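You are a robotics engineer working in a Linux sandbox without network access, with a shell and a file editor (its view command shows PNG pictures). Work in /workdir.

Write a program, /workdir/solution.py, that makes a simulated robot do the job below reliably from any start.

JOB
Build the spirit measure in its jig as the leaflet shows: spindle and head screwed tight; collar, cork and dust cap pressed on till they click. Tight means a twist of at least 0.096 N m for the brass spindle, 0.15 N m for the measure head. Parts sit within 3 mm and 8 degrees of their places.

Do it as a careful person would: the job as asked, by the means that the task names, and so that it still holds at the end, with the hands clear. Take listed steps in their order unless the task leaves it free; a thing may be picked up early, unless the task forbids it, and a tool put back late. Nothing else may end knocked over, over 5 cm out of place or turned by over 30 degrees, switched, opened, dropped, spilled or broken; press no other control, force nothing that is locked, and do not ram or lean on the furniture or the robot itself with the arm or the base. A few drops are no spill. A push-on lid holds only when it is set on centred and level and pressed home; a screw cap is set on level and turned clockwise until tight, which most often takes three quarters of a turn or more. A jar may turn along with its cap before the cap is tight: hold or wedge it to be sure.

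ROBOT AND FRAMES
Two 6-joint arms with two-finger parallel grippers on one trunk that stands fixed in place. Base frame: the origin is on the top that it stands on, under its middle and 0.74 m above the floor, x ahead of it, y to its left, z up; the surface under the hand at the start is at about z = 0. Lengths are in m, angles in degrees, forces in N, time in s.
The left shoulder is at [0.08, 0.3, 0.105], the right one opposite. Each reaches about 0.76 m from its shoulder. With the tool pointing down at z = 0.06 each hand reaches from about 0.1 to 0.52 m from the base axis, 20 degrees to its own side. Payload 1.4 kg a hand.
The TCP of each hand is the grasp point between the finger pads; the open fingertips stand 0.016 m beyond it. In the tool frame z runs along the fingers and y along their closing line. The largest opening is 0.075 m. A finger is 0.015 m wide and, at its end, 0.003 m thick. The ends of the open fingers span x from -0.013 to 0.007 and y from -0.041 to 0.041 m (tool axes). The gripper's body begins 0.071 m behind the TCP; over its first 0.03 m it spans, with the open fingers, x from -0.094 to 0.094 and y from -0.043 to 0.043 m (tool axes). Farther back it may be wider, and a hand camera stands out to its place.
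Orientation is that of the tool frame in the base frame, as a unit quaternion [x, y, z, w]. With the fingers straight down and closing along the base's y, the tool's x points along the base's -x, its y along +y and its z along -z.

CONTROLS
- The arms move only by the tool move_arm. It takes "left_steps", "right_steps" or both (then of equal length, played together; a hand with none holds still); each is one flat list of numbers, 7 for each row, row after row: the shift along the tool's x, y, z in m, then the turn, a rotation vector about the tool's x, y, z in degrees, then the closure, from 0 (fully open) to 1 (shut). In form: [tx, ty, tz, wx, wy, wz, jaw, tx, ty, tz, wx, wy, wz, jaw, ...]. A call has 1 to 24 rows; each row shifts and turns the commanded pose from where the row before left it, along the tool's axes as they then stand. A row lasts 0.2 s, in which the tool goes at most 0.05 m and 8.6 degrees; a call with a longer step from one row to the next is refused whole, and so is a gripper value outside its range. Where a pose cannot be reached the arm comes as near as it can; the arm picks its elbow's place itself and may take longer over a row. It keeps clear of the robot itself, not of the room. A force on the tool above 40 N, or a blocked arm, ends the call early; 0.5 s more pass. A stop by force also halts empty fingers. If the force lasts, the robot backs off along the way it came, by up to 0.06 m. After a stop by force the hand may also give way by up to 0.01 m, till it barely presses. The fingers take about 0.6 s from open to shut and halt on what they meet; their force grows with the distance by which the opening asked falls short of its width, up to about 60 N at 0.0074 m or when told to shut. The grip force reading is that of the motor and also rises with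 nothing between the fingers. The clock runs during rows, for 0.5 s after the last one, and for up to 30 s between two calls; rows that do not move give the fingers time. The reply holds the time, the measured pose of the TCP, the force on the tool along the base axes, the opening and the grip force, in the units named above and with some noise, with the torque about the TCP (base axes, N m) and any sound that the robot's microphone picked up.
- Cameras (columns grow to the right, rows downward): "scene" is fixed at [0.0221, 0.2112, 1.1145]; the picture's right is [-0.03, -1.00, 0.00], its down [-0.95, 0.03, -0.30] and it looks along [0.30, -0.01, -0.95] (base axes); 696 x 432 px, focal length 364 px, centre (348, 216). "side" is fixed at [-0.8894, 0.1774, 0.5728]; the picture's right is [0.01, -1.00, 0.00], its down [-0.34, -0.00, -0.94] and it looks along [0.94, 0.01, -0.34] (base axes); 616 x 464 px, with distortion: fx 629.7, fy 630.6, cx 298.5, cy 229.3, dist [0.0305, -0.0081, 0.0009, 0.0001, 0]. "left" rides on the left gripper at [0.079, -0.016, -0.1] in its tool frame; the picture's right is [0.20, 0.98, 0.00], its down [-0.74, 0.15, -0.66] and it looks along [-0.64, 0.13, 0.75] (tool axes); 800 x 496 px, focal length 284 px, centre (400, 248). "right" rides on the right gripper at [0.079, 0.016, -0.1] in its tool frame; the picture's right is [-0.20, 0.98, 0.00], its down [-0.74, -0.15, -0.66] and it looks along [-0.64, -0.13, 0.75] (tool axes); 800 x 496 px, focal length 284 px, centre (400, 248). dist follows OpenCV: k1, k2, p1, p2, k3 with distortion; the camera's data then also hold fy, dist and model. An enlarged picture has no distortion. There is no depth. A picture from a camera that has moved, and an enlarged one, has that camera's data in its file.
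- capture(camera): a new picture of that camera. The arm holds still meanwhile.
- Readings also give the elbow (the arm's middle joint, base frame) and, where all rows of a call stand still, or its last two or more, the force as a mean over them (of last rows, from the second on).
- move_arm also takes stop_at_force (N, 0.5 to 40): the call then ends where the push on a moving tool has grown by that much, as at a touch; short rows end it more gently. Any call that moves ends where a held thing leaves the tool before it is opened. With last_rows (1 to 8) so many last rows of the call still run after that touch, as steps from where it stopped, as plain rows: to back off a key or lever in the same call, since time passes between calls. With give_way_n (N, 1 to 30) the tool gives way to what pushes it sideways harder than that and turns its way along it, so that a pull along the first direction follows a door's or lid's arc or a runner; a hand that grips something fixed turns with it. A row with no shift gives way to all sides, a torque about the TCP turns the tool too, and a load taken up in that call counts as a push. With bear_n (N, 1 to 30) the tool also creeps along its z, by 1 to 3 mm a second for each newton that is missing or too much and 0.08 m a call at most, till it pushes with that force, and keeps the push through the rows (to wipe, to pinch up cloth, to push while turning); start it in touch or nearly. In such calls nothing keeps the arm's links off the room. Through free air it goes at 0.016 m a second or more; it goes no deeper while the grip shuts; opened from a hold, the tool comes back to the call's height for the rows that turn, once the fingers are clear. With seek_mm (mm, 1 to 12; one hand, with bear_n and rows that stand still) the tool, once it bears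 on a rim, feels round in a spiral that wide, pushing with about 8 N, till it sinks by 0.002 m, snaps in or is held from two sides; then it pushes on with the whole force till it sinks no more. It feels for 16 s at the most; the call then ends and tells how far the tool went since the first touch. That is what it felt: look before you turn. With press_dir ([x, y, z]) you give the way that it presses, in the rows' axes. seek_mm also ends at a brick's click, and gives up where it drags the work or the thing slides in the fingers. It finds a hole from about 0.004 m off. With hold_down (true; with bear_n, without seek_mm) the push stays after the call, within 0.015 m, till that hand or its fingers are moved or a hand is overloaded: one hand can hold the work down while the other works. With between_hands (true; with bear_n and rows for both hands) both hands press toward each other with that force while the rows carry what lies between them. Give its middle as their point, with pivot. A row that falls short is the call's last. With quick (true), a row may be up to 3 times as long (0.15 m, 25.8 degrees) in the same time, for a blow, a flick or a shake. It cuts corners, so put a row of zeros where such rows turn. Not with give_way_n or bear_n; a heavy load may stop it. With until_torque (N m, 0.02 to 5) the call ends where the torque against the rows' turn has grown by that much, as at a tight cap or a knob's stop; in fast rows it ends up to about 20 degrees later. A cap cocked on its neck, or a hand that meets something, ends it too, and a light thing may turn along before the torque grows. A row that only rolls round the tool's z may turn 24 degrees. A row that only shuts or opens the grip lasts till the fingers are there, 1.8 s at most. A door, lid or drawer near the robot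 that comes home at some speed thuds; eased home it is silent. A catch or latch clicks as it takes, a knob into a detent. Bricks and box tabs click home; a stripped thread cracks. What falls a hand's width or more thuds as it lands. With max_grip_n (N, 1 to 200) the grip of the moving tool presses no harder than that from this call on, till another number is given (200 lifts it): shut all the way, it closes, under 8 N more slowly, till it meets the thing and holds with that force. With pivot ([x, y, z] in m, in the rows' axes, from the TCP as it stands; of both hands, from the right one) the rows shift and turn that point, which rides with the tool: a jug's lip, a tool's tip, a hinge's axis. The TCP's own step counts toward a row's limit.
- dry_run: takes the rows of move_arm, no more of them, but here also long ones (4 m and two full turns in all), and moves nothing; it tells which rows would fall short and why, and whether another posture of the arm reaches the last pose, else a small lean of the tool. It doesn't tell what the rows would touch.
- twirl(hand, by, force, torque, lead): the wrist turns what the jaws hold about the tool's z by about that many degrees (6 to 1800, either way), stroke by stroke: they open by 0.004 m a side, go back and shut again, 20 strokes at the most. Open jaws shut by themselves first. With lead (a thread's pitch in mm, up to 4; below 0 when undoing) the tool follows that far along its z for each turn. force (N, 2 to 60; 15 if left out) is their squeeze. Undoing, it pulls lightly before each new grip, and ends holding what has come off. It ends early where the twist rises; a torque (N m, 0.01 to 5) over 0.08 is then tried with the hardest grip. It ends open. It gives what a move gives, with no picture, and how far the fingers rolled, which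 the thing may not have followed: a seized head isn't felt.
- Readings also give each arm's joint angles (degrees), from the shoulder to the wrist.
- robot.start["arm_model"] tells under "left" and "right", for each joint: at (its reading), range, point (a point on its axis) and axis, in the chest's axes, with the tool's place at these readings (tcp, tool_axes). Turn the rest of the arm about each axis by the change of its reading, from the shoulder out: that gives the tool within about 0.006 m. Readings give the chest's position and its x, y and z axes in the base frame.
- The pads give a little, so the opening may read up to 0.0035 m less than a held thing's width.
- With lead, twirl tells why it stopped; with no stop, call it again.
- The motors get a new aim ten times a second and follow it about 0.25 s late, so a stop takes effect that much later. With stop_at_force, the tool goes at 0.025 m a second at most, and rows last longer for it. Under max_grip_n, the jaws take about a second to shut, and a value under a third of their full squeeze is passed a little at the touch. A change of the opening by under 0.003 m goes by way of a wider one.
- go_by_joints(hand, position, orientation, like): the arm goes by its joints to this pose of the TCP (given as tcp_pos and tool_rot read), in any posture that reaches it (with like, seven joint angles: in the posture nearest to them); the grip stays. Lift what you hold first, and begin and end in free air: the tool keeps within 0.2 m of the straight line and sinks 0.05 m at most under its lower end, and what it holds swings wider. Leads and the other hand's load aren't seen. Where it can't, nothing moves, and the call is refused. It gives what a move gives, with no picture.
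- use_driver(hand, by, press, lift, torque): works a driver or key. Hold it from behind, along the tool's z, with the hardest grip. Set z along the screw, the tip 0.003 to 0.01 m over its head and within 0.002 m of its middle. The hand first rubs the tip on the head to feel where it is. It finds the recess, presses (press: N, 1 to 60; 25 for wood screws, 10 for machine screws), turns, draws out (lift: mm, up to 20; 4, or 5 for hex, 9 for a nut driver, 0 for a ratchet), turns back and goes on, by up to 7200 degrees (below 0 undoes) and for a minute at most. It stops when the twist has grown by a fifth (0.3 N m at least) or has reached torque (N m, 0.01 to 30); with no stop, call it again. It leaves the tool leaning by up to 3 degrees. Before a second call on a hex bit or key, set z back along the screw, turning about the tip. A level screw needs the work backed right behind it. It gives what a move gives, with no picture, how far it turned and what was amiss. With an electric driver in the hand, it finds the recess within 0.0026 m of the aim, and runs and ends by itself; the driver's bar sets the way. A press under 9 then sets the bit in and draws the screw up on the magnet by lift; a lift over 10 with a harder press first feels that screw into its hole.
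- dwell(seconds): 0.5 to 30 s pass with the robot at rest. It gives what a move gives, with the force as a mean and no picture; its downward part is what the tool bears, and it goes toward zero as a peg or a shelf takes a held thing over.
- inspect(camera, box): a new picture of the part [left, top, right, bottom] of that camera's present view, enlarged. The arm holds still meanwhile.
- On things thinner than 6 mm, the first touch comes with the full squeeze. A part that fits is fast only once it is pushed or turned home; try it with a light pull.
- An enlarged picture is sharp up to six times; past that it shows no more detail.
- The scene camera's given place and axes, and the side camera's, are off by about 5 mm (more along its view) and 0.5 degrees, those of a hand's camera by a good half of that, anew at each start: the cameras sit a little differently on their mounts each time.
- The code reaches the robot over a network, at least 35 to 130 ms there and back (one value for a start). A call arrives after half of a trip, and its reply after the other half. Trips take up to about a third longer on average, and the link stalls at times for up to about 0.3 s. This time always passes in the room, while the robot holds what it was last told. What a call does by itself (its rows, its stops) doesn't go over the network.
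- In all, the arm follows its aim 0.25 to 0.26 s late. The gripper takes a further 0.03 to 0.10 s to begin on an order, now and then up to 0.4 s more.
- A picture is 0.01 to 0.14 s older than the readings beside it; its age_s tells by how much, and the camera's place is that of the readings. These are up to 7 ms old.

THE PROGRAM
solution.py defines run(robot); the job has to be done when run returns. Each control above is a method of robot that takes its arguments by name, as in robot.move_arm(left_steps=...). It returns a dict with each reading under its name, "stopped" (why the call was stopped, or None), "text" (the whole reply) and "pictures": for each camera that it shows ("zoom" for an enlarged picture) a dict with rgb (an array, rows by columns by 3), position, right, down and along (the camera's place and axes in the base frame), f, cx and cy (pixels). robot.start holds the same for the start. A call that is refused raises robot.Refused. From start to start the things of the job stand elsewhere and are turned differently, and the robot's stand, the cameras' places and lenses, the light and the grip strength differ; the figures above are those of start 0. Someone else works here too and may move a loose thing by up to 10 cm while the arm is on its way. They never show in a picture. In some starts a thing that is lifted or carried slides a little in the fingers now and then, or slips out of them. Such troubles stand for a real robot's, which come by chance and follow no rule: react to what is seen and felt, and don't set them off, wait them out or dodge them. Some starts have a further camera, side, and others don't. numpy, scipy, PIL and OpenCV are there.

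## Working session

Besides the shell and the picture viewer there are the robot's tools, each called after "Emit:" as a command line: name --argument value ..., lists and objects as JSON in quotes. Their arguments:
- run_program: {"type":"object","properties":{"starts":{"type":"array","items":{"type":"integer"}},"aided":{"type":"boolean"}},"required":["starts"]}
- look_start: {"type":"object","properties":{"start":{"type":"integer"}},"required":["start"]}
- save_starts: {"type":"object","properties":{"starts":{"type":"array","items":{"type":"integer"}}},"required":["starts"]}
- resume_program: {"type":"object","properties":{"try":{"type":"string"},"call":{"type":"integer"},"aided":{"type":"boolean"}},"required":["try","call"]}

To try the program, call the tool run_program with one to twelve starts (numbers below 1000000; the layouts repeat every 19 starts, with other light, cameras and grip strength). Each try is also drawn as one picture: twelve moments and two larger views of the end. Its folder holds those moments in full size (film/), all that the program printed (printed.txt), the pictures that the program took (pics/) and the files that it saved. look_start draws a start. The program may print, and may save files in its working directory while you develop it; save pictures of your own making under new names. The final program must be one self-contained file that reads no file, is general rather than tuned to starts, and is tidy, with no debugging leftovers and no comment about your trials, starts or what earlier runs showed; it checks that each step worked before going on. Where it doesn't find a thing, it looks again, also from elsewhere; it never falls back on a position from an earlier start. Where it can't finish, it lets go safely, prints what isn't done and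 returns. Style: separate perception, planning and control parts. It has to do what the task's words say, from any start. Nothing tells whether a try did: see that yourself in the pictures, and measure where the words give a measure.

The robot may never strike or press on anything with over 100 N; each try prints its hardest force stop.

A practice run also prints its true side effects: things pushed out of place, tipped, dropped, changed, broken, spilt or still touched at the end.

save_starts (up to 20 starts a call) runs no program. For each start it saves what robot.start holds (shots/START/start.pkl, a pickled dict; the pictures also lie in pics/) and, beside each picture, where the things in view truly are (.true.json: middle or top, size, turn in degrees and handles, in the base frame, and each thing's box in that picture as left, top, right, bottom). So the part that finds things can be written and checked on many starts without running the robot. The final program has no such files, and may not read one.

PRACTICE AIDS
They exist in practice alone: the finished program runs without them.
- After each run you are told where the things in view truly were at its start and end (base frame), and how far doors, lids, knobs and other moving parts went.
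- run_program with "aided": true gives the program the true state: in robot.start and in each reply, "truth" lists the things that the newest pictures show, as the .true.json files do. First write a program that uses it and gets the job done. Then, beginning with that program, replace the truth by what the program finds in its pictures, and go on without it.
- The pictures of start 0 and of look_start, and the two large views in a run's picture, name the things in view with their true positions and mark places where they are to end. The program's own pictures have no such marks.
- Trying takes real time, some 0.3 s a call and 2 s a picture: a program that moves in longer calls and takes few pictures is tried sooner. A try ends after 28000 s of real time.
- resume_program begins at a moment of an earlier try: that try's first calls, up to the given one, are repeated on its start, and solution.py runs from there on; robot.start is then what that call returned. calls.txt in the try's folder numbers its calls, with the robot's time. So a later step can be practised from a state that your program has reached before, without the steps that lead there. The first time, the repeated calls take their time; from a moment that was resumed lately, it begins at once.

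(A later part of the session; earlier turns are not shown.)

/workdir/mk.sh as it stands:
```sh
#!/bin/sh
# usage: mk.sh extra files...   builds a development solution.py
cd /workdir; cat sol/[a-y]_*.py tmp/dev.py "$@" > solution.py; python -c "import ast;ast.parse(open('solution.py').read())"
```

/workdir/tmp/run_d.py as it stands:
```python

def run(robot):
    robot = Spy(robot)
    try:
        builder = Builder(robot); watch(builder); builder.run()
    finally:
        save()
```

```bash
cd /workdir && cat sol/l_survey.py
```

```text
def blind_spots(view, groups):
    """The pixels of a view that are covered by groups of spheres."""
    mask = np.zeros(view.rgb.shape[:2], np.uint8)
    for spheres in groups:
        depths = view.depths(spheres[:, :3])
        for (x, y), depth, radius in zip(view.pixels(spheres[:, :3]), depths, spheres[:, 3]):
            if depth > 2 * radius and max(abs(x), abs(y)) < 9999:
                cv2.circle(mask, (int(x), int(y)), int(view.focal * radius / depth) + 2, 1, -1)
    return mask


def covered(view, bodies):
    """The pixels of a view that are covered by convex bodies, each given by its corners."""
    mask = np.zeros(view.rgb.shape[:2], np.uint8)
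    for corners in bodies:
        ahead = corners[view.depths(corners) > 0.01]
        if len(ahead):
            cv2.fillConvexPoly(mask, cv2.convexHull(view.pixels(ahead).astype(np.int32)), 1)
    return cv2.dilate(mask, np.ones((5, 5), np.uint8))


def finger_pieces(arm):
    """A hand's fingers as convex bodies."""
    pieces = []
    for side in (-1, 1):
        sections = [[(Fingers.EDGE - x, side * (arm.opening / 2 + y), Fingers.TIP - back)
                     for x in (0, width) for y in (0, thickness)]
                    for back, width, thickness in zip(Fingers.BACK, Fingers.WIDTH, Fingers.THICKNESS)]
        pieces += [apply(arm.pose, lower + upper) for lower, upper in zip(sections, sections[1:])]
    return pieces


def fixture_pieces(room):
    """The leaflet and all that is in the jig, with a margin, as convex bodies."""
    pieces = [apply(room.leaflet, leaflet_face(np.linspace(-.22, .22, 9), np.linspace(0, 1.02, 6)))]
    if room.built:
        pieces.append(apply(room.jig, [(x, y, z) for x in (-.05, .05) for y in (-.015, .015) for z in (0, .035)]))
        pieces.append(apply(room.jig, np.vstack([AROUND * 0.03 + UP * z for z in (0.02, stack_top(room) + 5 * MM)])))
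    return pieces


class Lookout:
    """Takes the pictures from which the room and the arms' errors are learned."""
    JIG_CORNERS = level_border(.065, .04, .005, .065)
    VIEWS = 8
    HAND_RANGE = 0.45

    def __init__(self, robot, room, arms):
        self.robot, self.room, self.arms = robot, room, arms
        self.scene_error = np.zeros(3)

    def hand_sight(self, arm):
        view = arm.look()
        others = [other.bulk() for other in self.arms.values() if other is not arm]
        return Sight(view, covered(view, finger_pieces(arm)) | blind_spots(view, others))

    def scene_sight(self, zoom=1):
        """The scene camera's view, pieced together from enlarged tiles over the work area."""
        picture = self.robot.capture(camera='scene')['pictures']['scene']
        view = View(picture, shifted(camera_pose(picture), self.scene_error))
        if zoom > 1:
            mosaic = cv2.resize(view.rgb, None, fx=zoom, fy=zoom, interpolation=cv2.INTER_LINEAR)
            wanted = view.pixels(self.room.open_spots(0.04))
            for tile in np.unique(wanted[view.shows(wanted)] * zoom // view.size, axis=0):
                box = [int(v) for v in np.r_[tile * view.size, (tile + 1) * view.size] // zoom]
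                picture = self.robot.inspect(camera='scene', box=box)['pictures']['zoom']
                scale = view.focal * zoom / picture['f']
                x, y = view.centre * zoom - np.array([picture['cx'], picture['cy']]) * scale + (scale - 1) / 2
                cv2.warpAffine(np.asarray(picture['rgb']), np.array([[scale, 0, x], [0, scale, y]]),
                               mosaic.shape[1::-1], mosaic, cv2.INTER_LINEAR, cv2.BORDER_TRANSPARENT)
            cx, cy = view.centre * zoom
            view = View(dict(rgb=mosaic, f=view.focal * zoom, cx=cx, cy=cy), view.pose)
        return Sight(view, blind_spots(view, [arm.bulk() * [1, 1, 1, 0.8] for arm in self.arms.values()]))

    def note_fixtures(self, sight):
        """Notes the jig and the leaflet as far as they show; True once both are known."""
        room, jig = self.room, find_jig(sight)
        if jig is not None and (room.jig is None or np.linalg.norm((jig - room.jig)[:3, 3]) < 0.08):
            room.calibration.set_rough_jig(jig)
        leaflet = None if room.jig is None else find_leaflet(sight, room.jig)
        room.leaflet = room.leaflet if leaflet is None else leaflet
        return room.leaflet is not None

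    def find_fixtures(self):
        """If the arms hide the jig or the leaflet, they are drawn straight in, and the hands look as well."""
        if self.note_fixtures(self.scene_sight()):
            return
        for inward in (0, 45, -20):
            for arm in self.arms.values():
                bearing = stance_of(arm.hand, arm.pose)[1]
                turn = np.clip(-SIDES[arm.hand] * inward * DEG - bearing, -90 * DEG, 90 * DEG)
                arm.travel(pose_of(arm.hand, [0.2, bearing, 0.13, turn, 0]))
                self.room.arms[arm.hand] = arm.bulk()
            if self.note_fixtures(self.scene_sight()):
                return
            if any(self.note_fixtures(self.hand_sight(arm)) for arm in self.arms.values()):
                return
        raise Failure('the jig and its leaflet are not in sight')

    def loose_parts(self, sight, reach):
        """The parts that are not yet built in and that show within reach of the view's camera."""
        room, eye = self.room, sight.view.eye
        sight.seen &= covered(sight.view, fixture_pieces(room)) == 0
        coarse, spots = (grid[np.linalg.norm(grid - eye, axis=1) < reach] for grid in map(room.open_spots, (6 * MM, 3 * MM)))
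        rest = find_rest(sight, coarse) if room.rest is None or reach > self.HAND_RANGE else None
        room.rest = room.rest if rest is None else rest
        on_rest, on_plate = room.on_rest(spots), room.on_plate(spots)
        table, choices = spots[~on_rest & ~on_plate], []
        for name in [name for name in STEPS if name not in room.built]:
            choices.append((name, np.eye(4), table))
            if name in SEALS or name in room.astray:
                choices.append((name, frame(None, UP * REST_HEIGHT), spots[on_rest]))
            if name in room.astray:
                choices.append((name, frame(None, UP * Jig.THICKNESS), spots[on_plate]))
                choices += [(name, SHAPES[name].laid(leaning(lean * DEG), 1 * MM), spots) for lean in FALLEN[name]]
        found = find_parts(sight, choices, room.mistaken)
        SEEN(sight, found, room)
        return found

    def note_parts(self, sight, reach):
        """Notes the parts that a sight shows. Someone may have moved them a little way."""
        room = self.room
        for name, found in self.loose_parts(sight, reach).items():
            place = found.pose[:3, 3]
            old = room.loose.get(name, found.pose)[:3, 3]
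            moved, trust = np.linalg.norm(place - old), room.trust.get(name, 1.0) * (name in room.loose)
            steep = unit(sight.view.eye - place)[2] > 0.6
            if name in room.loose and name not in room.astray and not stands(room.loose[name]):
                better = False
            elif moved < 0.035:
                better = found.merit > trust or (found.merit > 0.25 and steep)
            else:
                better = found.merit > trust + 0.1 or (found.merit > 0.38 and moved < 0.13 and sight.shows(old))
            if better:
                room.loose[name] = found.pose
                room.trust[name] = max(found.merit, trust * (moved < 0.035))

    def survey(self, sight):
        self.note_parts(sight, np.inf)

    def look_around(self, arm):
        self.note_parts(self.hand_sight(arm), self.HAND_RANGE)

    def sweep(self, arm, names):
        """Looks from one pose after another till the parts are found."""
        for pose in lookout_poses(self.room, arm.hand):
            if all(self.room.knows(name) for name in names):
                return
            with suppress(Failure):
                arm.travel(pose)
            self.look_around(arm)

    def measure_mount(self, arm):
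        """Finds where the hand's camera sits from how it sees the fingers; False unless three views agree."""
        tool, spread = inverse(arm.mount), np.repeat([3.5 * MM, 0.3 * DEG], 3)
        for opening in (FULL_OPENING, 20 * MM, 45 * MM):
            arm.open_to(opening)
            tips = apply(arm.pose, [(0, y * (opening / 2 + 10 * MM), z) for y in (-1, 1) for z in (-.025, .015)])
            view = arm.look(tips)
            fit = fit_fingers(view, arm.opening, view.pose @ tool, spread)
            note('mount', arm.hand, fit.support, untwist(arm._given_mount @ inverse(view.pose) @ fit.pose) * 1000, view=view, bodies=[(FingerEdges(arm.opening), fit.pose)])
            if fit.support < 0.55:
                return False
            tool, spread = inverse(view.pose) @ fit.pose, fit.covariance * 1.5
        arm.mount = inverse(tool)
        return True

    def sight_jig(self, arm):
        """Takes a picture of the jig and learns from it; False if the jig was not made out."""
        room, calibration = self.room, self.room.calibration
        first = calibration.count(arm.hand) == 0
        doubt = 50 * MM if first else 25 * MM
        view = arm.look(apply(room.jig, self.JIG_CORNERS), doubt * 0.8)
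        fit = fit_jig(view, room.jig, [arm.fingers, *room.bodies()], doubt)
        note('jig', arm.hand, fit.support, untwist(inverse(room.jig) @ fit.pose) * np.repeat([1000, 1 / DEG], 3), view=view, bodies=[(Jig(), fit.pose)])
        if fit.support < 0.48:
            return False
        calibration.learn(arm.hand, arm.joints, arm.sense, fit)
        return True

    def calibrate(self, arm):
        """Learns an arm's errors from views of the jig; False if it has seen too little."""
        room, measured, jig = self.room, False, self.room.jig
        for count in (self.VIEWS, 2 * self.VIEWS):
            for pose in calibration_poses(room, arm.hand, count):
                if room.calibration.count(arm.hand) < self.VIEWS:
                    with suppress(Failure):
                        arm.travel(pose)
                        measured = measured or self.measure_mount(arm)
                        if measured:
                            self.sight_jig(arm)
        room.shift((room.jig - jig)[:3, 3])
        self.scene_error += (room.jig - jig)[:3, 3]
        v = room.calibration.values[arm.hand]; note(arm.hand, room.calibration.count(arm.hand), v[:18] / DEG, v[18:21] * 1000, v[21:24] / DEG, room.jig[:2, 3] * 1000, self.scene_error * 1000)
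        return room.calibration.count(arm.hand) >= 2
```

```bash
cd /workdir && ./mk.sh tmp/run_d.py && cat tmp/s1.txt
```

```text
0 0 9s ['seal d28']
1 1 8s ['tube d28']
2 2 8s ['cork d30']
```

Emit:
run_program --starts '[200,201,202,203,204,205,206,207,208,209]' --aided true

```text
start 200: the program ran to its end; ended at 1115 s after 643 calls; force stops 0; side effects: none; picture: runs/029_start200/film.png
truly, at the start (base frame, m): push bar middle [0.218, -0.357, 0.025], turned -73.0 degrees; return spring middle [0.404, 0.162, 0.009], turned -85.0 degrees; chrome housing middle [0.21, 0.226, 0.011], turned -29.0 degrees; red seal middle [0.346, 0.093, 0.015], turned -88.0 degrees; sight tube middle [0.464, -0.295, 0.017], turned 138.0 degrees; green seal middle [0.343, 0.167, 0.015], turned -88.0 degrees; brass spindle middle [0.401, -0.033, 0.027], turned -157.0 degrees; measure head middle [0.147, -0.149, 0.031], turned 172.0 degrees; copper collar middle [0.352, -0.261, 0.006], turned 18.0 degrees; tapered cork middle [0.386, -0.406, 0.014], turned 23.0 degrees; dust cap middle [0.242, -0.234, 0.007], turned 70.0 degrees; seal rest middle [0.345, 0.13, 0.006], turned -88.0 degrees; leaflet middle [0.625, -0.06, 0.133], turned -89.0 degrees
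truly, at the end (base frame, m): push bar middle [0.315, -0.149, 0.045], turned -90.0 degrees; return spring middle [0.314, -0.15, 0.043], turned -179.0 degrees; chrome housing middle [0.314, -0.15, 0.062], turned -96.0 degrees; red seal middle [0.314, -0.15, 0.062], turned -104.0 degrees; sight tube middle [0.314, -0.149, 0.081], turned 168.0 degrees; green seal middle [0.315, -0.15, 0.101], turned -169.0 degrees; brass spindle middle [0.315, -0.149, 0.087], turned -74.0 degrees; measure head middle [0.315, -0.149, 0.136], turned -98.0 degrees; copper collar middle [0.315, -0.149, 0.124], turned 13.0 degrees; tapered cork middle [0.315, -0.149, 0.144], turned 72.0 degrees; dust cap middle [0.315, -0.149, 0.165], turned 110.0 degrees; seal rest middle [0.346, 0.131, 0.006], turned -87.0 degrees
return spring: the return spring cannot be brought to the jig as it is held; trying again
return spring: the return spring cannot be brought to the jig as it is held; trying again
The spirit measure is built.

start 201: the program ran to its end; ended at 955 s after 602 calls; force stops 0; side effects: none; picture: runs/029_start201/film.png
truly, at the start (base frame, m): push bar middle [0.567, 0.282, 0.025], turned 108.0 degrees; return spring middle [0.51, 0.235, 0.009], turned 51.0 degrees; chrome housing middle [0.585, 0.535, 0.011], turned 68.0 degrees; red seal middle [0.477, 0.345, 0.015], turned -113.0 degrees; sight tube middle [0.344, 0.028, 0.017], turned -88.0 degrees; green seal middle [0.507, 0.413, 0.015], turned -113.0 degrees; brass spindle middle [0.306, 0.079, 0.027], turned 33.0 degrees; measure head middle [0.259, 0.272, 0.031], turned -36.0 degrees; copper collar middle [0.122, 0.085, 0.006], turned 95.0 degrees; tapered cork middle [0.495, 0.107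, 0.014], turned 127.0 degrees; dust cap middle [0.553, 0.129, 0.007], turned -119.0 degrees; seal rest middle [0.492, 0.379, 0.006], turned -113.0 degrees; leaflet middle [0.613, -0.026, 0.133], turned -139.0 degrees
truly, at the end (base frame, m): push bar middle [0.399, 0.166, 0.045], turned 45.0 degrees; return spring middle [0.399, 0.166, 0.043], turned 36.0 degrees; chrome housing middle [0.399, 0.166, 0.062], turned 23.0 degrees; red seal middle [0.399, 0.166, 0.062], turned -139.0 degrees; sight tube middle [0.398, 0.166, 0.081], turned -61.0 degrees; green seal middle [0.399, 0.166, 0.101], turned -150.0 degrees; brass spindle middle [0.399, 0.166, 0.087], turned 144.0 degrees; measure head middle [0.399, 0.166, 0.136], turned 12.0 degrees; copper collar middle [0.399, 0.166, 0.124], turned 132.0 degrees; tapered cork middle [0.399, 0.166, 0.144], turned 114.0 degrees; dust cap middle [0.399, 0.166, 0.165], turned -93.0 degrees; seal rest middle [0.492, 0.38, 0.006], turned -114.0 degrees
The spirit measure is built.

start 202: the program ran to its end; ended at 924 s after 584 calls; force stops 0; side effects: none; picture: runs/029_start202/film.png
truly, at the start (base frame, m): push bar middle [0.413, 0.034, 0.025], turned -174.0 degrees; return spring middle [0.297, -0.119, 0.009], turned -165.0 degrees; chrome housing middle [0.201, -0.086, 0.011], turned 127.0 degrees; red seal middle [0.179, 0.047, 0.015], turned -13.0 degrees; sight tube middle [0.545, -0.256, 0.017], turned -28.0 degrees; green seal middle [0.107, 0.063, 0.015], turned -13.0 degrees; brass spindle middle [0.483, -0.235, 0.027], turned -146.0 degrees; measure head middle [0.336, -0.288, 0.031], turned -135.0 degrees; copper collar middle [0.401, -0.375, 0.006], turned 162.0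 degrees; tapered cork middle [0.25, -0.157, 0.014], turned -32.0 degrees; dust cap middle [0.268, -0.203, 0.007], turned -81.0 degrees; leaflet middle [0.621, 0.088, 0.133], turned -52.0 degrees; seal rest middle [0.143, 0.055, 0.006], turned -13.0 degrees
truly, at the end (base frame, m): push bar middle [0.4, -0.167, 0.045], turned 135.0 degrees; return spring middle [0.399, -0.166, 0.043], turned -175.0 degrees; chrome housing middle [0.399, -0.167, 0.062], turned 93.0 degrees; red seal middle [0.399, -0.167, 0.062], turned -63.0 degrees; sight tube middle [0.399, -0.167, 0.081], turned -12.0 degrees; green seal middle [0.4, -0.167, 0.101], turned -89.0 degrees; brass spindle middle [0.4, -0.167, 0.087], turned -44.0 degrees; measure head middle [0.4, -0.167, 0.136], turned -56.0 degrees; copper collar middle [0.4, -0.167, 0.124], turned -163.0 degrees; tapered cork middle [0.4, -0.167, 0.144], turned -63.0 degrees; dust cap middle [0.4, -0.167, 0.165], turned -84.0 degrees
The spirit measure is built.

start 203: the program ran to its end; ended at 1003 s after 605 calls; force stops 0; side effects: none; picture: runs/029_start203/film.png
truly, at the start (base frame, m): push bar middle [0.244, -0.285, 0.025], turned -122.0 degrees; return spring middle [0.155, -0.127, 0.009], turned 85.0 degrees; chrome housing middle [0.406, 0.29, 0.011], turned 128.0 degrees; red seal middle [0.404, 0.034, 0.015], turned -87.0 degrees; sight tube middle [0.134, -0.029, 0.017], turned -5.0 degrees; green seal middle [0.401, 0.108, 0.015], turned -87.0 degrees; brass spindle middle [0.414, -0.19, 0.027], turned 172.0 degrees; measure head middle [0.262, -0.404, 0.031], turned 43.0 degrees; copper collar middle [0.393, -0.374, 0.006], turned -120.0 degrees; tapered cork middle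 [0.424, -0.284, 0.014], turned -25.0 degrees; dust cap middle [0.159, -0.21, 0.007], turned -159.0 degrees; seal rest middle [0.403, 0.071, 0.006], turned -87.0 degrees; leaflet middle [0.603, -0.136, 0.133], turned -101.0 degrees
truly, at the end (base frame, m): push bar middle [0.315, -0.15, 0.045], turned -90.0 degrees; return spring middle [0.316, -0.15, 0.043], turned 70.0 degrees; chrome housing middle [0.316, -0.15, 0.062], turned 40.0 degrees; red seal middle [0.315, -0.15, 0.062], turned -101.0 degrees; sight tube middle [0.317, -0.149, 0.081], turned -47.0 degrees; green seal middle [0.315, -0.149, 0.101], turned -107.0 degrees; brass spindle middle [0.315, -0.15, 0.087], turned -85.0 degrees; measure head middle [0.315, -0.15, 0.136], turned 177.0 degrees; copper collar middle [0.315, -0.15, 0.124], turned -76.0 degrees; tapered cork middle [0.315, -0.15, 0.144], turned 4.0 degrees; dust cap middle [0.315, -0.15, 0.165], turned -127.0 degrees
The spirit measure is built.

start 204: the program ran to its end; ended at 1052 s after 645 calls; force stops 0; side effects: none; picture: runs/029_start204/film.png
truly, at the start (base frame, m): push bar middle [0.381, 0.331, 0.025], turned -78.0 degrees; return spring middle [0.551, 0.405, 0.009], turned -54.0 degrees; chrome housing middle [0.503, 0.219, 0.011], turned -19.0 degrees; red seal middle [0.6, 0.28, 0.015], turned -133.0 degrees; sight tube middle [0.329, 0.08, 0.017], turned 50.0 degrees; green seal middle [0.651, 0.335, 0.015], turned -133.0 degrees; brass spindle middle [0.731, 0.406, 0.027], turned -70.0 degrees; measure head middle [0.297, 0.279, 0.031], turned -12.0 degrees; copper collar middle [0.12, 0.182, 0.006], turned 156.0 degrees; tapered cork middle [0.277, -0.02, 0.014], turned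 49.0 degrees; dust cap middle [0.19, 0.044, 0.007], turned -66.0 degrees; seal rest middle [0.626, 0.308, 0.006], turned -133.0 degrees; leaflet middle [0.635, 0.069, 0.133], turned -129.0 degrees
truly, at the end (base frame, m): push bar middle [0.4, 0.166, 0.045], turned -135.0 degrees; return spring middle [0.399, 0.167, 0.043], turned -90.0 degrees; chrome housing middle [0.399, 0.167, 0.062], turned -46.0 degrees; red seal middle [0.399, 0.167, 0.062], turned -153.0 degrees; sight tube middle [0.399, 0.167, 0.081], turned 52.0 degrees; green seal middle [0.4, 0.167, 0.101], turned -175.0 degrees; brass spindle middle [0.4, 0.166, 0.087], turned -57.0 degrees; measure head middle [0.4, 0.166, 0.136], turned 31.0 degrees; copper collar middle [0.4, 0.166, 0.124], turned 153.0 degrees; tapered cork middle [0.4, 0.166, 0.144], turned 84.0 degrees; dust cap middle [0.4, 0.166, 0.165], turned -25.0 degrees
The spirit measure is built.

start 205: the program ran to its end; ended at 1219 s after 743 calls; force stops 0; side effects: none; picture: runs/029_start205/film.png
truly, at the start (base frame, m): push bar middle [0.443, -0.086, 0.025], turned 146.0 degrees; return spring middle [0.357, -0.087, 0.009], turned -10.0 degrees; chrome housing middle [0.03, 0.145, 0.011], turned 26.0 degrees; red seal middle [0.213, -0.031, 0.015], turned 3.0 degrees; sight tube middle [0.428, 0.115, 0.017], turned 63.0 degrees; green seal middle [0.139, -0.036, 0.015], turned 3.0 degrees; brass spindle middle [0.361, -0.138, 0.027], turned -177.0 degrees; measure head middle [0.78, -0.159, 0.031], turned -75.0 degrees; copper collar middle [0.67, -0.024, 0.006], turned 163.0 degrees; tapered cork middle [0.342, 0.095, 0.014], turned 19.0 degrees; dust cap middle [0.654, 0.107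, 0.007], turned -53.0 degrees; leaflet middle [0.542, 0.308, 0.133], turned -12.0 degrees; seal rest middle [0.176, -0.033, 0.006], turned 3.0 degrees
truly, at the end (base frame, m): push bar middle [0.45, 0.015, 0.045], turned 180.0 degrees; return spring middle [0.45, 0.014, 0.043], turned 22.0 degrees; chrome housing middle [0.449, 0.015, 0.062], turned -58.0 degrees; red seal middle [0.449, 0.015, 0.062], turned 32.0 degrees; sight tube middle [0.449, 0.014, 0.081], turned 54.0 degrees; green seal middle [0.45, 0.015, 0.101], turned 46.0 degrees; brass spindle middle [0.45, 0.015, 0.087], turned -113.0 degrees; measure head middle [0.45, 0.015, 0.136], turned 20.0 degrees; copper collar middle [0.45, 0.015, 0.124], turned 176.0 degrees; tapered cork middle [0.45, 0.015, 0.144], turned 18.0 degrees; dust cap middle [0.45, 0.015, 0.165], turned -72.0 degrees; seal rest middle [0.178, -0.035, 0.006], turned 5.0 degrees; leaflet middle [0.542, 0.308, 0.133], turned -12.0 degrees
The spirit measure is built.

start 206: the program ran to its end; ended at 1019 s after 595 calls; force stops 0; side effects: none; picture: runs/029_start206/film.png
truly, at the start (base frame, m): push bar middle [0.372, 0.365, 0.025], turned 104.0 degrees; return spring middle [0.323, 0.4, 0.009], turned 93.0 degrees; chrome housing middle [0.465, 0.495, 0.011], turned 95.0 degrees; red seal middle [0.348, 0.551, 0.015], turned -99.0 degrees; sight tube middle [0.312, -0.081, 0.017], turned -4.0 degrees; green seal middle [0.359, 0.624, 0.015], turned -99.0 degrees; brass spindle middle [0.224, 0.632, 0.027], turned -98.0 degrees; measure head middle [0.441, 0.302, 0.031], turned -83.0 degrees; copper collar middle [0.199, -0.098, 0.006], turned 102.0 degrees; tapered cork middle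 [0.279, 0.137, 0.014], turned -66.0 degrees; dust cap middle [0.164, 0.141, 0.007], turned 47.0 degrees; seal rest middle [0.354, 0.588, 0.006], turned -99.0 degrees
truly, at the end (base frame, m): push bar middle [0.315, 0.25, 0.045], turned 90.0 degrees; return spring middle [0.315, 0.249, 0.043], turned 57.0 degrees; chrome housing middle [0.315, 0.249, 0.062], turned 57.0 degrees; red seal middle [0.316, 0.249, 0.062], turned -144.0 degrees; sight tube middle [0.314, 0.249, 0.081], turned 42.0 degrees; green seal middle [0.315, 0.249, 0.101], turned -156.0 degrees; brass spindle middle [0.315, 0.25, 0.087], turned -85.0 degrees; measure head middle [0.315, 0.25, 0.136], turned -23.0 degrees; copper collar middle [0.315, 0.25, 0.124], turned 162.0 degrees; tapered cork middle [0.315, 0.25, 0.144], turned -40.0 degrees; dust cap middle [0.315, 0.25, 0.165], turned 49.0 degrees; seal rest middle [0.354, 0.587, 0.006], turned -99.0 degrees
measure head: the measure head is not as it was seen; trying again
measure head: the measure head is not where it was seen; trying again
The spirit measure is built.

start 207: the program ran to its end; ended at 1041 s after 651 calls; force stops 0; side effects: none; picture: runs/029_start207/film.png
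truly, at the start (base frame, m): push bar middle [0.504, 0.253, 0.025], turned 5.0 degrees; return spring middle [0.537, 0.595, 0.009], turned 19.0 degrees; chrome housing middle [0.705, 0.394, 0.011], turned -172.0 degrees; red seal middle [0.54, 0.363, 0.015], turned -122.0 degrees; sight tube middle [0.161, 0.055, 0.017], turned -173.0 degrees; green seal middle [0.58, 0.426, 0.015], turned -122.0 degrees; brass spindle middle [0.425, 0.38, 0.027], turned -93.0 degrees; measure head middle [0.241, -0.026, 0.031], turned -57.0 degrees; copper collar middle [0.238, 0.231, 0.006], turned 10.0 degrees; tapered cork middle [0.415, -0.13, 0.014], turned 18.0 degrees; dust cap middle [0.382, 0.056, 0.007], turned 31.0 degrees; leaflet middle [0.632, 0.048, 0.133], turned -123.0 degrees; seal rest middle [0.56, 0.394, 0.006], turned -122.0 degrees
truly, at the end (base frame, m): push bar middle [0.399, 0.166, 0.045], turned 45.0 degrees; return spring middle [0.399, 0.166, 0.043], turned -37.0 degrees; chrome housing middle [0.399, 0.166, 0.062], turned 142.0 degrees; red seal middle [0.398, 0.166, 0.062], turned -152.0 degrees; sight tube middle [0.399, 0.166, 0.081], turned -127.0 degrees; green seal middle [0.399, 0.166, 0.101], turned 152.0 degrees; brass spindle middle [0.399, 0.166, 0.087], turned -38.0 degrees; measure head middle [0.399, 0.166, 0.136], turned 58.0 degrees; copper collar middle [0.399, 0.166, 0.124], turned -19.0 degrees; tapered cork middle [0.399, 0.166, 0.144], turned -2.0 degrees; dust cap middle [0.399, 0.166, 0.165], turned 48.0 degrees
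green seal: the fingers do not get to the green seal; trying again
The spirit measure is built.

start 208: the program ran to its end; ended at 950 s after 567 calls; force stops 0; side effects: none; picture: runs/029_start208/film.png
truly, at the start (base frame, m): push bar middle [0.377, 0.283, 0.025], turned -41.0 degrees; return spring middle [0.545, 0.166, 0.009], turned -63.0 degrees; chrome housing middle [0.488, 0.531, 0.011], turned -175.0 degrees; red seal middle [0.492, 0.292, 0.015], turned -101.0 degrees; sight tube middle [0.407, -0.006, 0.017], turned -136.0 degrees; green seal middle [0.506, 0.364, 0.015], turned -101.0 degrees; brass spindle middle [0.379, -0.058, 0.027], turned -4.0 degrees; measure head middle [0.301, -0.141, 0.031], turned -168.0 degrees; copper collar middle [0.215, 0.063, 0.006], turned 2.0 degrees; tapered cork middle [0.303, 0.236, 0.014], turned -107.0 degrees; dust cap middle [0.262, 0.022, 0.007], turned 151.0 degrees; seal rest middle [0.499, 0.328, 0.006], turned -101.0 degrees; leaflet middle [0.565, -0.11, 0.133], turned -130.0 degrees
truly, at the end (base frame, m): push bar middle [0.329, 0.095, 0.045], turned -135.0 degrees; return spring middle [0.328, 0.095, 0.043], turned -85.0 degrees; chrome housing middle [0.329, 0.096, 0.062], turned 119.0 degrees; red seal middle [0.329, 0.096, 0.062], turned -138.0 degrees; sight tube middle [0.329, 0.095, 0.081], turned -171.0 degrees; green seal middle [0.329, 0.095, 0.101], turned -146.0 degrees; brass spindle middle [0.329, 0.095, 0.087], turned 97.0 degrees; measure head middle [0.329, 0.095, 0.136], turned -69.0 degrees; copper collar middle [0.329, 0.095, 0.124], turned 8.0 degrees; tapered cork middle [0.329, 0.095, 0.144], turned -130.0 degrees; dust cap middle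 [0.329, 0.095, 0.165], turned 167.0 degrees; seal rest middle [0.499, 0.325, 0.006], turned -101.0 degrees
The spirit measure is built.

start 209: the program ran to its end; ended at 990 s after 613 calls; force stops 0; side effects: none; picture: runs/029_start209/film.png
truly, at the start (base frame, m): push bar middle [0.258, 0.138, 0.025], turned 127.0 degrees; return spring middle [0.662, 0.418, 0.009], turned -123.0 degrees; chrome housing middle [0.685, 0.509, 0.011], turned -85.0 degrees; red seal middle [0.6, 0.23, 0.015], turned -158.0 degrees; sight tube middle [0.458, 0.133, 0.017], turned -101.0 degrees; green seal middle [0.668, 0.258, 0.015], turned -158.0 degrees; brass spindle middle [0.488, 0.256, 0.027], turned -70.0 degrees; measure head middle [0.355, 0.004, 0.031], turned 41.0 degrees; copper collar middle [0.077, 0.127, 0.006], turned -121.0 degrees; tapered cork middle [0.519, 0.07, 0.014], turned 14.0 degrees; dust cap middle [0.202, -0.006, 0.007], turned -87.0 degrees; seal rest middle [0.634, 0.244, 0.006], turned -158.0 degrees; leaflet middle [0.684, 0.025, 0.133], turned -138.0 degrees
truly, at the end (base frame, m): push bar middle [0.4, 0.166, 0.045], turned -135.0 degrees; return spring middle [0.4, 0.165, 0.043], turned -156.0 degrees; chrome housing middle [0.4, 0.165, 0.062], turned -124.0 degrees; red seal middle [0.399, 0.165, 0.062], turned -173.0 degrees; sight tube middle [0.399, 0.165, 0.081], turned -98.0 degrees; green seal middle [0.4, 0.166, 0.101], turned -175.0 degrees; brass spindle middle [0.4, 0.166, 0.087], turned -11.0 degrees; measure head middle [0.4, 0.166, 0.136], turned 140.0 degrees; copper collar middle [0.4, 0.166, 0.124], turned -87.0 degrees; tapered cork middle [0.4, 0.166, 0.144], turned 1.0 degrees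; dust cap middle [0.4, 0.166, 0.165], turned -43.0 degrees
The spirit measure is built.
```

```bash
cd /workdir; cat tmp/s1.txt | tail -40; for s in 200 206 207; do echo == $s; grep -n -B14 -A10 FAILURE runs/029_start$s/notes.txt | cut -c1-210 | head -90; done
```

```text
0 0 9s ['seal d28']
1 1 8s ['tube d28']
2 2 8s ['cork d30']
5 5 17s ['collar r-30']
10 10 6s ['tube d28', 'collar d30']
11 11 6s ['collar d36']
14 14 7s ['housing r52', 'seal d28']
15 15 12s ['spring r55', 'spindle r52', 'collar d30', 'cork d36', 'cap d30']
17 17 10s ['spring r52', 'seal d28', 'cap d30']
19 0 16s ['seal d28', 'cork r52']
21 2 18s ['tube d28']
23 4 16s ['cork d30']
24 5 16s ['collar d30', 'cap r-10']
26 7 12s ['cap d30']
27 8 15s ['seal d28', 'seal d28']
29 10 23s ['collar d30']
33 14 14s ['seal d28', 'collar r-10', 'cork r52']
34 15 21s ['spring d28', 'housing r52', 'tube r60', 'collar d36', 'cork d30', 'cap d30']
36 17 11s ['tube d28']
38 0 16s ['cork r52']
39 1 14s ['cork d30']
40 2 9s ['tube d28', 'cork d30']
41 3 17s ['spring r-10']
43 5 19s ['housing r-10', 'cap r-10']
45 7 10s ['tube d28']
48 10 10s ['cork d30', 'cap d30']
52 14 10s ['housing r52', 'seal d28']
53 15 19s ['housing d28', 'spindle r52', 'seal d28', 'tube d28', 'seal d28', 'head r70', 'collar d30', 'cork d36', 'cap d36']
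55 17 10s ['cap d36']
59 2 14s ['collar d36']
60 3 12s ['spring r-10']
71 14 9s ['spindle r52', 'seal d28', 'seal d28']
72 15 18s ['spring d35', 'spindle r66', 'seal d28', 'tube r52', 'seal d28', 'collar d30', 'cork d36', 'cap d30']
74 17 15s ['seal d28', 'cork r52']
== 200
48-[31]   164 stack 0.68 [ 0.57 -0.46 -0.34 -0.08 -0.09  0.14]
49-[32]   164 seat push bar 0.53 [ 0.14 -0.18 20.01] [0.06 0.43]
50-  164    true push bar [0.02, 0.069] yaw -90.00 tilt 0 [0.315, -0.15]
51-  164 ===== return spring
52-  164 checkpoint return spring call 105
53-  172 grasp left 20.00 -7.11 grip 4.00
54-[33]   178 seen: spring 0.61/4, spindle 0.61/3, red 0.21/3, green 0.25/4 
55-[34]   178 locate return spring 0.75 [-0.25  0.02  0.09] z -0.23
56-[35]   178 locate return spring 0.74 [ 0.07  0.02 -0.04] z -0.27
57-  178 reach [ -4.55   2.01 -60.38]
58-[36]   183 locate return spring 0.70 [ 0.34 -0.37 -0.58] z -0.85
59-  183 reach [ 1.21 -0.43  0.5 ]
60-  186 shut return spring 18.10 16.50
61-[37]   188 held return spring 0.71 [ 3.04  0.02 20.99] [-0.09  0.02  0.03] [-19.13   0.  ]
62:  188 FAILURE return spring the return spring cannot be brought to the jig as it is held
63-  188    true return spring [0.063, 0.081] yaw -85.00 tilt 0 [0.402, 0.163]
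64-  188 checkpoint trouble call 118
65:  190 FAILURE return spring the return spring cannot be brought to the jig as it is held
66-  190    true return spring [0.063, 0.081] yaw -85.00 tilt 0 [0.402, 0.163]
67-  190 checkpoint trouble call 120
68-  194 check 0.65 0.11
69-  199 lower 1.84 5.40 lean 0.90
70-  200 lower 1.78 5.34 lean 0.90
71-  204    true return spring [0.0, 0.018] yaw -141.00 tilt 0 [0.195, 0.031]
72-[38]   207 attitude return spring 0.76 119 0.80 9.53 rests lean 0.06 [192.9   31.35   8.72] low 0.02
73-  218 grasp right 10.00 68.15 grip 4.00
74-[39]   227 seen: spring 0.55/4, spindle 0.63/5 
75-[40]   227 locate return spring 0.64 [-0.14 -0.4   0.14] z 0.48
== 206
310-  675 line [ 0.22  0.11 -0.11] 0.20 over 5.61
311-  677 dip h 98.86 off [-0.18 -0.68] lean 1.22 w 39.00 [-1.6, 0.3, 0.4] [-0.04, 0.0, -0.02] [ 0.2   0.82  0.05 -0.19  0.25  0.01]
312-  677 check 0.96 0.05
313-[122]   677 stack 0.63 [-1.23 -0.48 -0.06 -0.01 -0.78  0.43]
314-  677 guide 0.77 45 [ 1.29 -0.43 60.03] [ 0.13 -0.03]
315-  677 seen h 99.03 off [-0.19 -0.64] lean 1.20 w 39.00 [-1.6, 0.3, 0.4] [-0.04, 0.0, -0.02] [ 0.14  0.79  0.17 -0.25  0.23 -0.06]
316-[123]   681 stack 0.62 [-1.5  -0.55  0.04 -0.03 -0.8   0.33]
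317-[124]   681 seat green seal 0.93 [ 0.85 -0.12 98.37] [ 0.72 -0.45]
318-  681    true green seal [0.098, 0.103] yaw -157.00 tilt 0 [0.315, 0.249]
319-  681 ===== measure head
320-  681 checkpoint measure head call 405
321-  681 grasp left 12.00 -14.54 grip 3.50
322-[125]   688 seen: head 0.33/83!! 
323-[126]   688 locate measure head 0.06 [21.4  23.78  0.17] z -0.68
324:  688 FAILURE measure head the measure head is not as it was seen
325-  688    true measure head [0.0, 0.062] yaw -79.00 tilt 0 [0.5, 0.36]
326-  688 checkpoint trouble call 410
327-[127]   693 attitude measure head 0.24 263 0.59 0.74  lean 157.74 [462.64 331.22  31.44] low 1.09
328:  693 FAILURE measure head the measure head is not where it was seen
329-  693    true measure head [0.0, 0.062] yaw -79.00 tilt 0 [0.5, 0.36]
330-  693 checkpoint trouble call 415
331-[128]   707 seen: head 0.42/-1 
332-[129]   711 attitude measure head 0.64 288 0.89 11.17 rests lean 0.35 [497.65 361.07  31.67] low 0.54
333-  711 grasp left 18.00 7.96 grip 3.50
334-[130]   722 seen: head 0.43/2 
335-[131]   722 locate measure head 0.70 [-0.34 -0.06  0.47] z -0.24
336-[132]   722 locate measure head 0.66 [-0.13  0.12  0.18] z -0.06
337-  722 reach [  1.12  -0.51 -77.3 ]
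338-[133]   727 locate measure head 0.51 [-0.84  0.04 -0.23] z -0.29
== 207
337-[122]   668 locate green seal 0.77 [-0.48 -1.49  0.63] z 12.27
338-[123]   668 locate green seal 0.80 [0.2  0.   0.09] z 12.36
339-  671 SHORT [ 0.07  1.3  -2.55  1.53 -0.03  0.48]
340-  671 reach [  9.73   1.15 -52.32]
341-[124]   673 locate green seal 0.72 [-1.18  1.27 -0.32] z 12.04
342-  673 reach [-2.15  2.69 -3.44]
343-  674 reach [-0.43 -0.7  -3.27]
344-  676 reach [-0.38  0.02 -3.22]
345-  677 reach [-0.37 -0.25 -2.68]
346-  678 reach [-1.57  0.65 -4.14]
347-  680 reach [-0.78 -0.28 -2.61]
348-  681 reach [5.03 0.03 4.78]
349-  682 reach [ 0.16  0.16 -2.11]
350-  683 reach [-1.07  1.18  3.93]
351:  684 FAILURE green seal the fingers do not get to the green seal
352-  684    true green seal [0.012, 0.017] yaw -122.00 tilt 0 [0.58, 0.425]
353-  684 checkpoint trouble call 436
354-[125]   693 attitude green seal 0.81 170 0.84 13.35 rests lean 0.89 [581.79 426.96  13.32] low 10.52
355-  693 grasp left 28.00 58.68 grip 1.00
356-[126]   702 seen: green 0.32/3 
357-[127]   702 locate green seal 0.82 [-0.05 -0.21  0.38] z 12.64
358-[128]   702 locate green seal 0.84 [ 0.02  0.01 -0.04] z 12.60
359-  702 reach [  2.5    3.51 -51.79]
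360-[129]   705 locate green seal 0.77 [-0.67 -0.38 -0.21] z 12.39
361-  705 reach [-1.4  -0.41  0.36]
```

```bash
cd /workdir && for s in 200 201 202 203 204 205 206 207 208 209; do echo == $s; grep -B1 relaxed runs/029_start$s/notes.txt | grep turn | cut -c1-100; grep -h "UNSEEN\|crack\|thud\|pop" runs/029_start$s/notes.txt | cut -c1-200; done
```

```text
== 200
  627 turn 2196 twist 0.26 strained 48
  950 turn 1084 twist 0.78 strained 17
== 201
  537 turn 2186 twist 0.22 strained 48
  809 turn 1084 twist 0.76 strained 14
== 202
  486 turn 2209 twist 0.21 strained 48
  776 turn 1088 twist 0.78 strained 27
== 203
  554 turn 2186 twist 0.16 strained 55
  847 turn 1088 twist 0.61 strained 27
== 204
  555 turn 2199 twist 0.15 strained 48
  894 turn 1088 twist 0.68 strained 17
== 205
  618 turn 2250 twist 0.73 strained 27
  988 turn 1074 twist 0.95 strained 14
== 206
  554 turn 2189 twist 0.16 strained 48
  868 turn 1098 twist 0.63 strained 10
== 207
  572 turn 2186 twist 0.31 strained 55
  892 turn 1095 twist 0.55 strained 34
== 208
  504 turn 2186 twist 0.09 strained 55
  791 turn 1085 twist 0.40 strained 17
== 209
  539 turn 2189 twist 0.32 strained 48
  841 turn 1088 twist 0.75 strained 27
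```

```bash
cd /workdir && for s in 208 204 203 206; do echo == $s; awk '/===== brass/,/===== red/' runs/029_start$s/notes.txt | grep "turn \|true" | awk '{ if ($2=="turn") printf "%s:%s ", $3, $5; else printf "\n[%s %s yaw %s] ", $5,$6,$8 }' | tail -9; echo; done
```

```text
== 208
[[0.064, 0.117] yaw -83.00] 1080:-0.01 
[[0.063, 0.117] yaw 97.00] 1260:-0.07 
[[0.063, 0.116] yaw -83.00] 1440:-0.12 
[[0.062, 0.116] yaw 97.00] 1620:-0.05 
[[0.062, 0.115] yaw -83.00] 1800:-0.12 
[[0.061, 0.115] yaw 96.00] 1981:-0.08 
[[0.061, 0.114] yaw -84.00] 2080:0.01 2090:-0.04 2100:-0.07 2110:-0.03 2120:-0.06 2130:-0.06 2140:0.01 2144:0.04 2147:0.07 2151:0.08 2154:0.06 2158:0.13 2161:0.12 2165:0.14 2168:0.13 2172:0.07 2175:0.09 
[[0.06, 0.114] yaw 97.00] 2179:0.18 2182:0.16 2186:0.09 
[[0.06, 0.113] yaw 97.00] 
== 204
[[0.063, 0.117] yaw -25.00] 1198:0.04 
[[0.063, 0.116] yaw -175.00] 1348:0.02 
[[0.062, 0.116] yaw 35.00] 1497:-0.04 
[[0.062, 0.115] yaw -115.00] 1647:-0.01 
[[0.062, 0.115] yaw 95.00] 1797:0.05 
[[0.061, 0.114] yaw -56.00] 1947:-0.04 
[[0.061, 0.114] yaw 154.00] 2080:-0.03 2090:-0.05 2100:-0.03 
[[0.06, 0.114] yaw 2.00] 2110:-0.04 2120:0.00 2130:-0.03 2140:0.02 2150:0.12 2154:0.12 2157:0.11 2161:0.21 2164:0.31 2168:0.24 2171:0.16 2175:0.10 2178:0.13 2182:0.21 2185:0.29 2189:0.28 2192:0.21 2196:0.13 2199:0.15 
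[[0.06, 0.113] yaw -57.00] 
== 203
[[0.064, 0.117] yaw 93.00] 1080:0.03 
[[0.063, 0.116] yaw -87.00] 1260:-0.08 
[[0.063, 0.116] yaw 93.00] 1440:-0.08 
[[0.062, 0.116] yaw -87.00] 1620:-0.06 
[[0.062, 0.115] yaw 93.00] 1800:-0.02 
[[0.061, 0.115] yaw -87.00] 1980:-0.03 
[[0.061, 0.114] yaw 92.00] 2080:-0.00 2090:-0.03 2100:-0.06 2110:-0.05 2120:-0.03 2130:0.01 2140:0.04 2144:0.11 2147:0.11 2151:0.11 2154:0.18 2158:0.14 2161:0.21 2165:0.18 2168:0.19 2172:0.10 2175:0.17 
[[0.06, 0.114] yaw -85.00] 2179:0.17 2182:0.14 2186:0.16 
[[0.06, 0.113] yaw -85.00] 
== 206
[[0.064, 0.117] yaw 96.00] 1080:-0.09 
[[0.063, 0.117] yaw -84.00] 1259:-0.13 
[[0.063, 0.116] yaw 96.00] 1439:-0.13 
[[0.062, 0.115] yaw -85.00] 1620:-0.14 
[[0.062, 0.115] yaw 95.00] 1800:-0.15 
[[0.061, 0.115] yaw -85.00] 1980:-0.08 
[[0.061, 0.114] yaw 95.00] 2080:-0.03 2090:-0.02 2100:-0.06 2110:-0.06 2120:-0.12 2130:-0.12 2140:-0.02 2150:0.06 2154:0.09 2157:0.09 2161:0.11 2164:0.20 2168:0.20 2171:0.15 2175:0.04 
[[0.06, 0.113] yaw -85.00] 2178:0.27 2182:0.24 2185:0.23 2189:0.16 
[[0.06, 0.113] yaw -85.00] 
```

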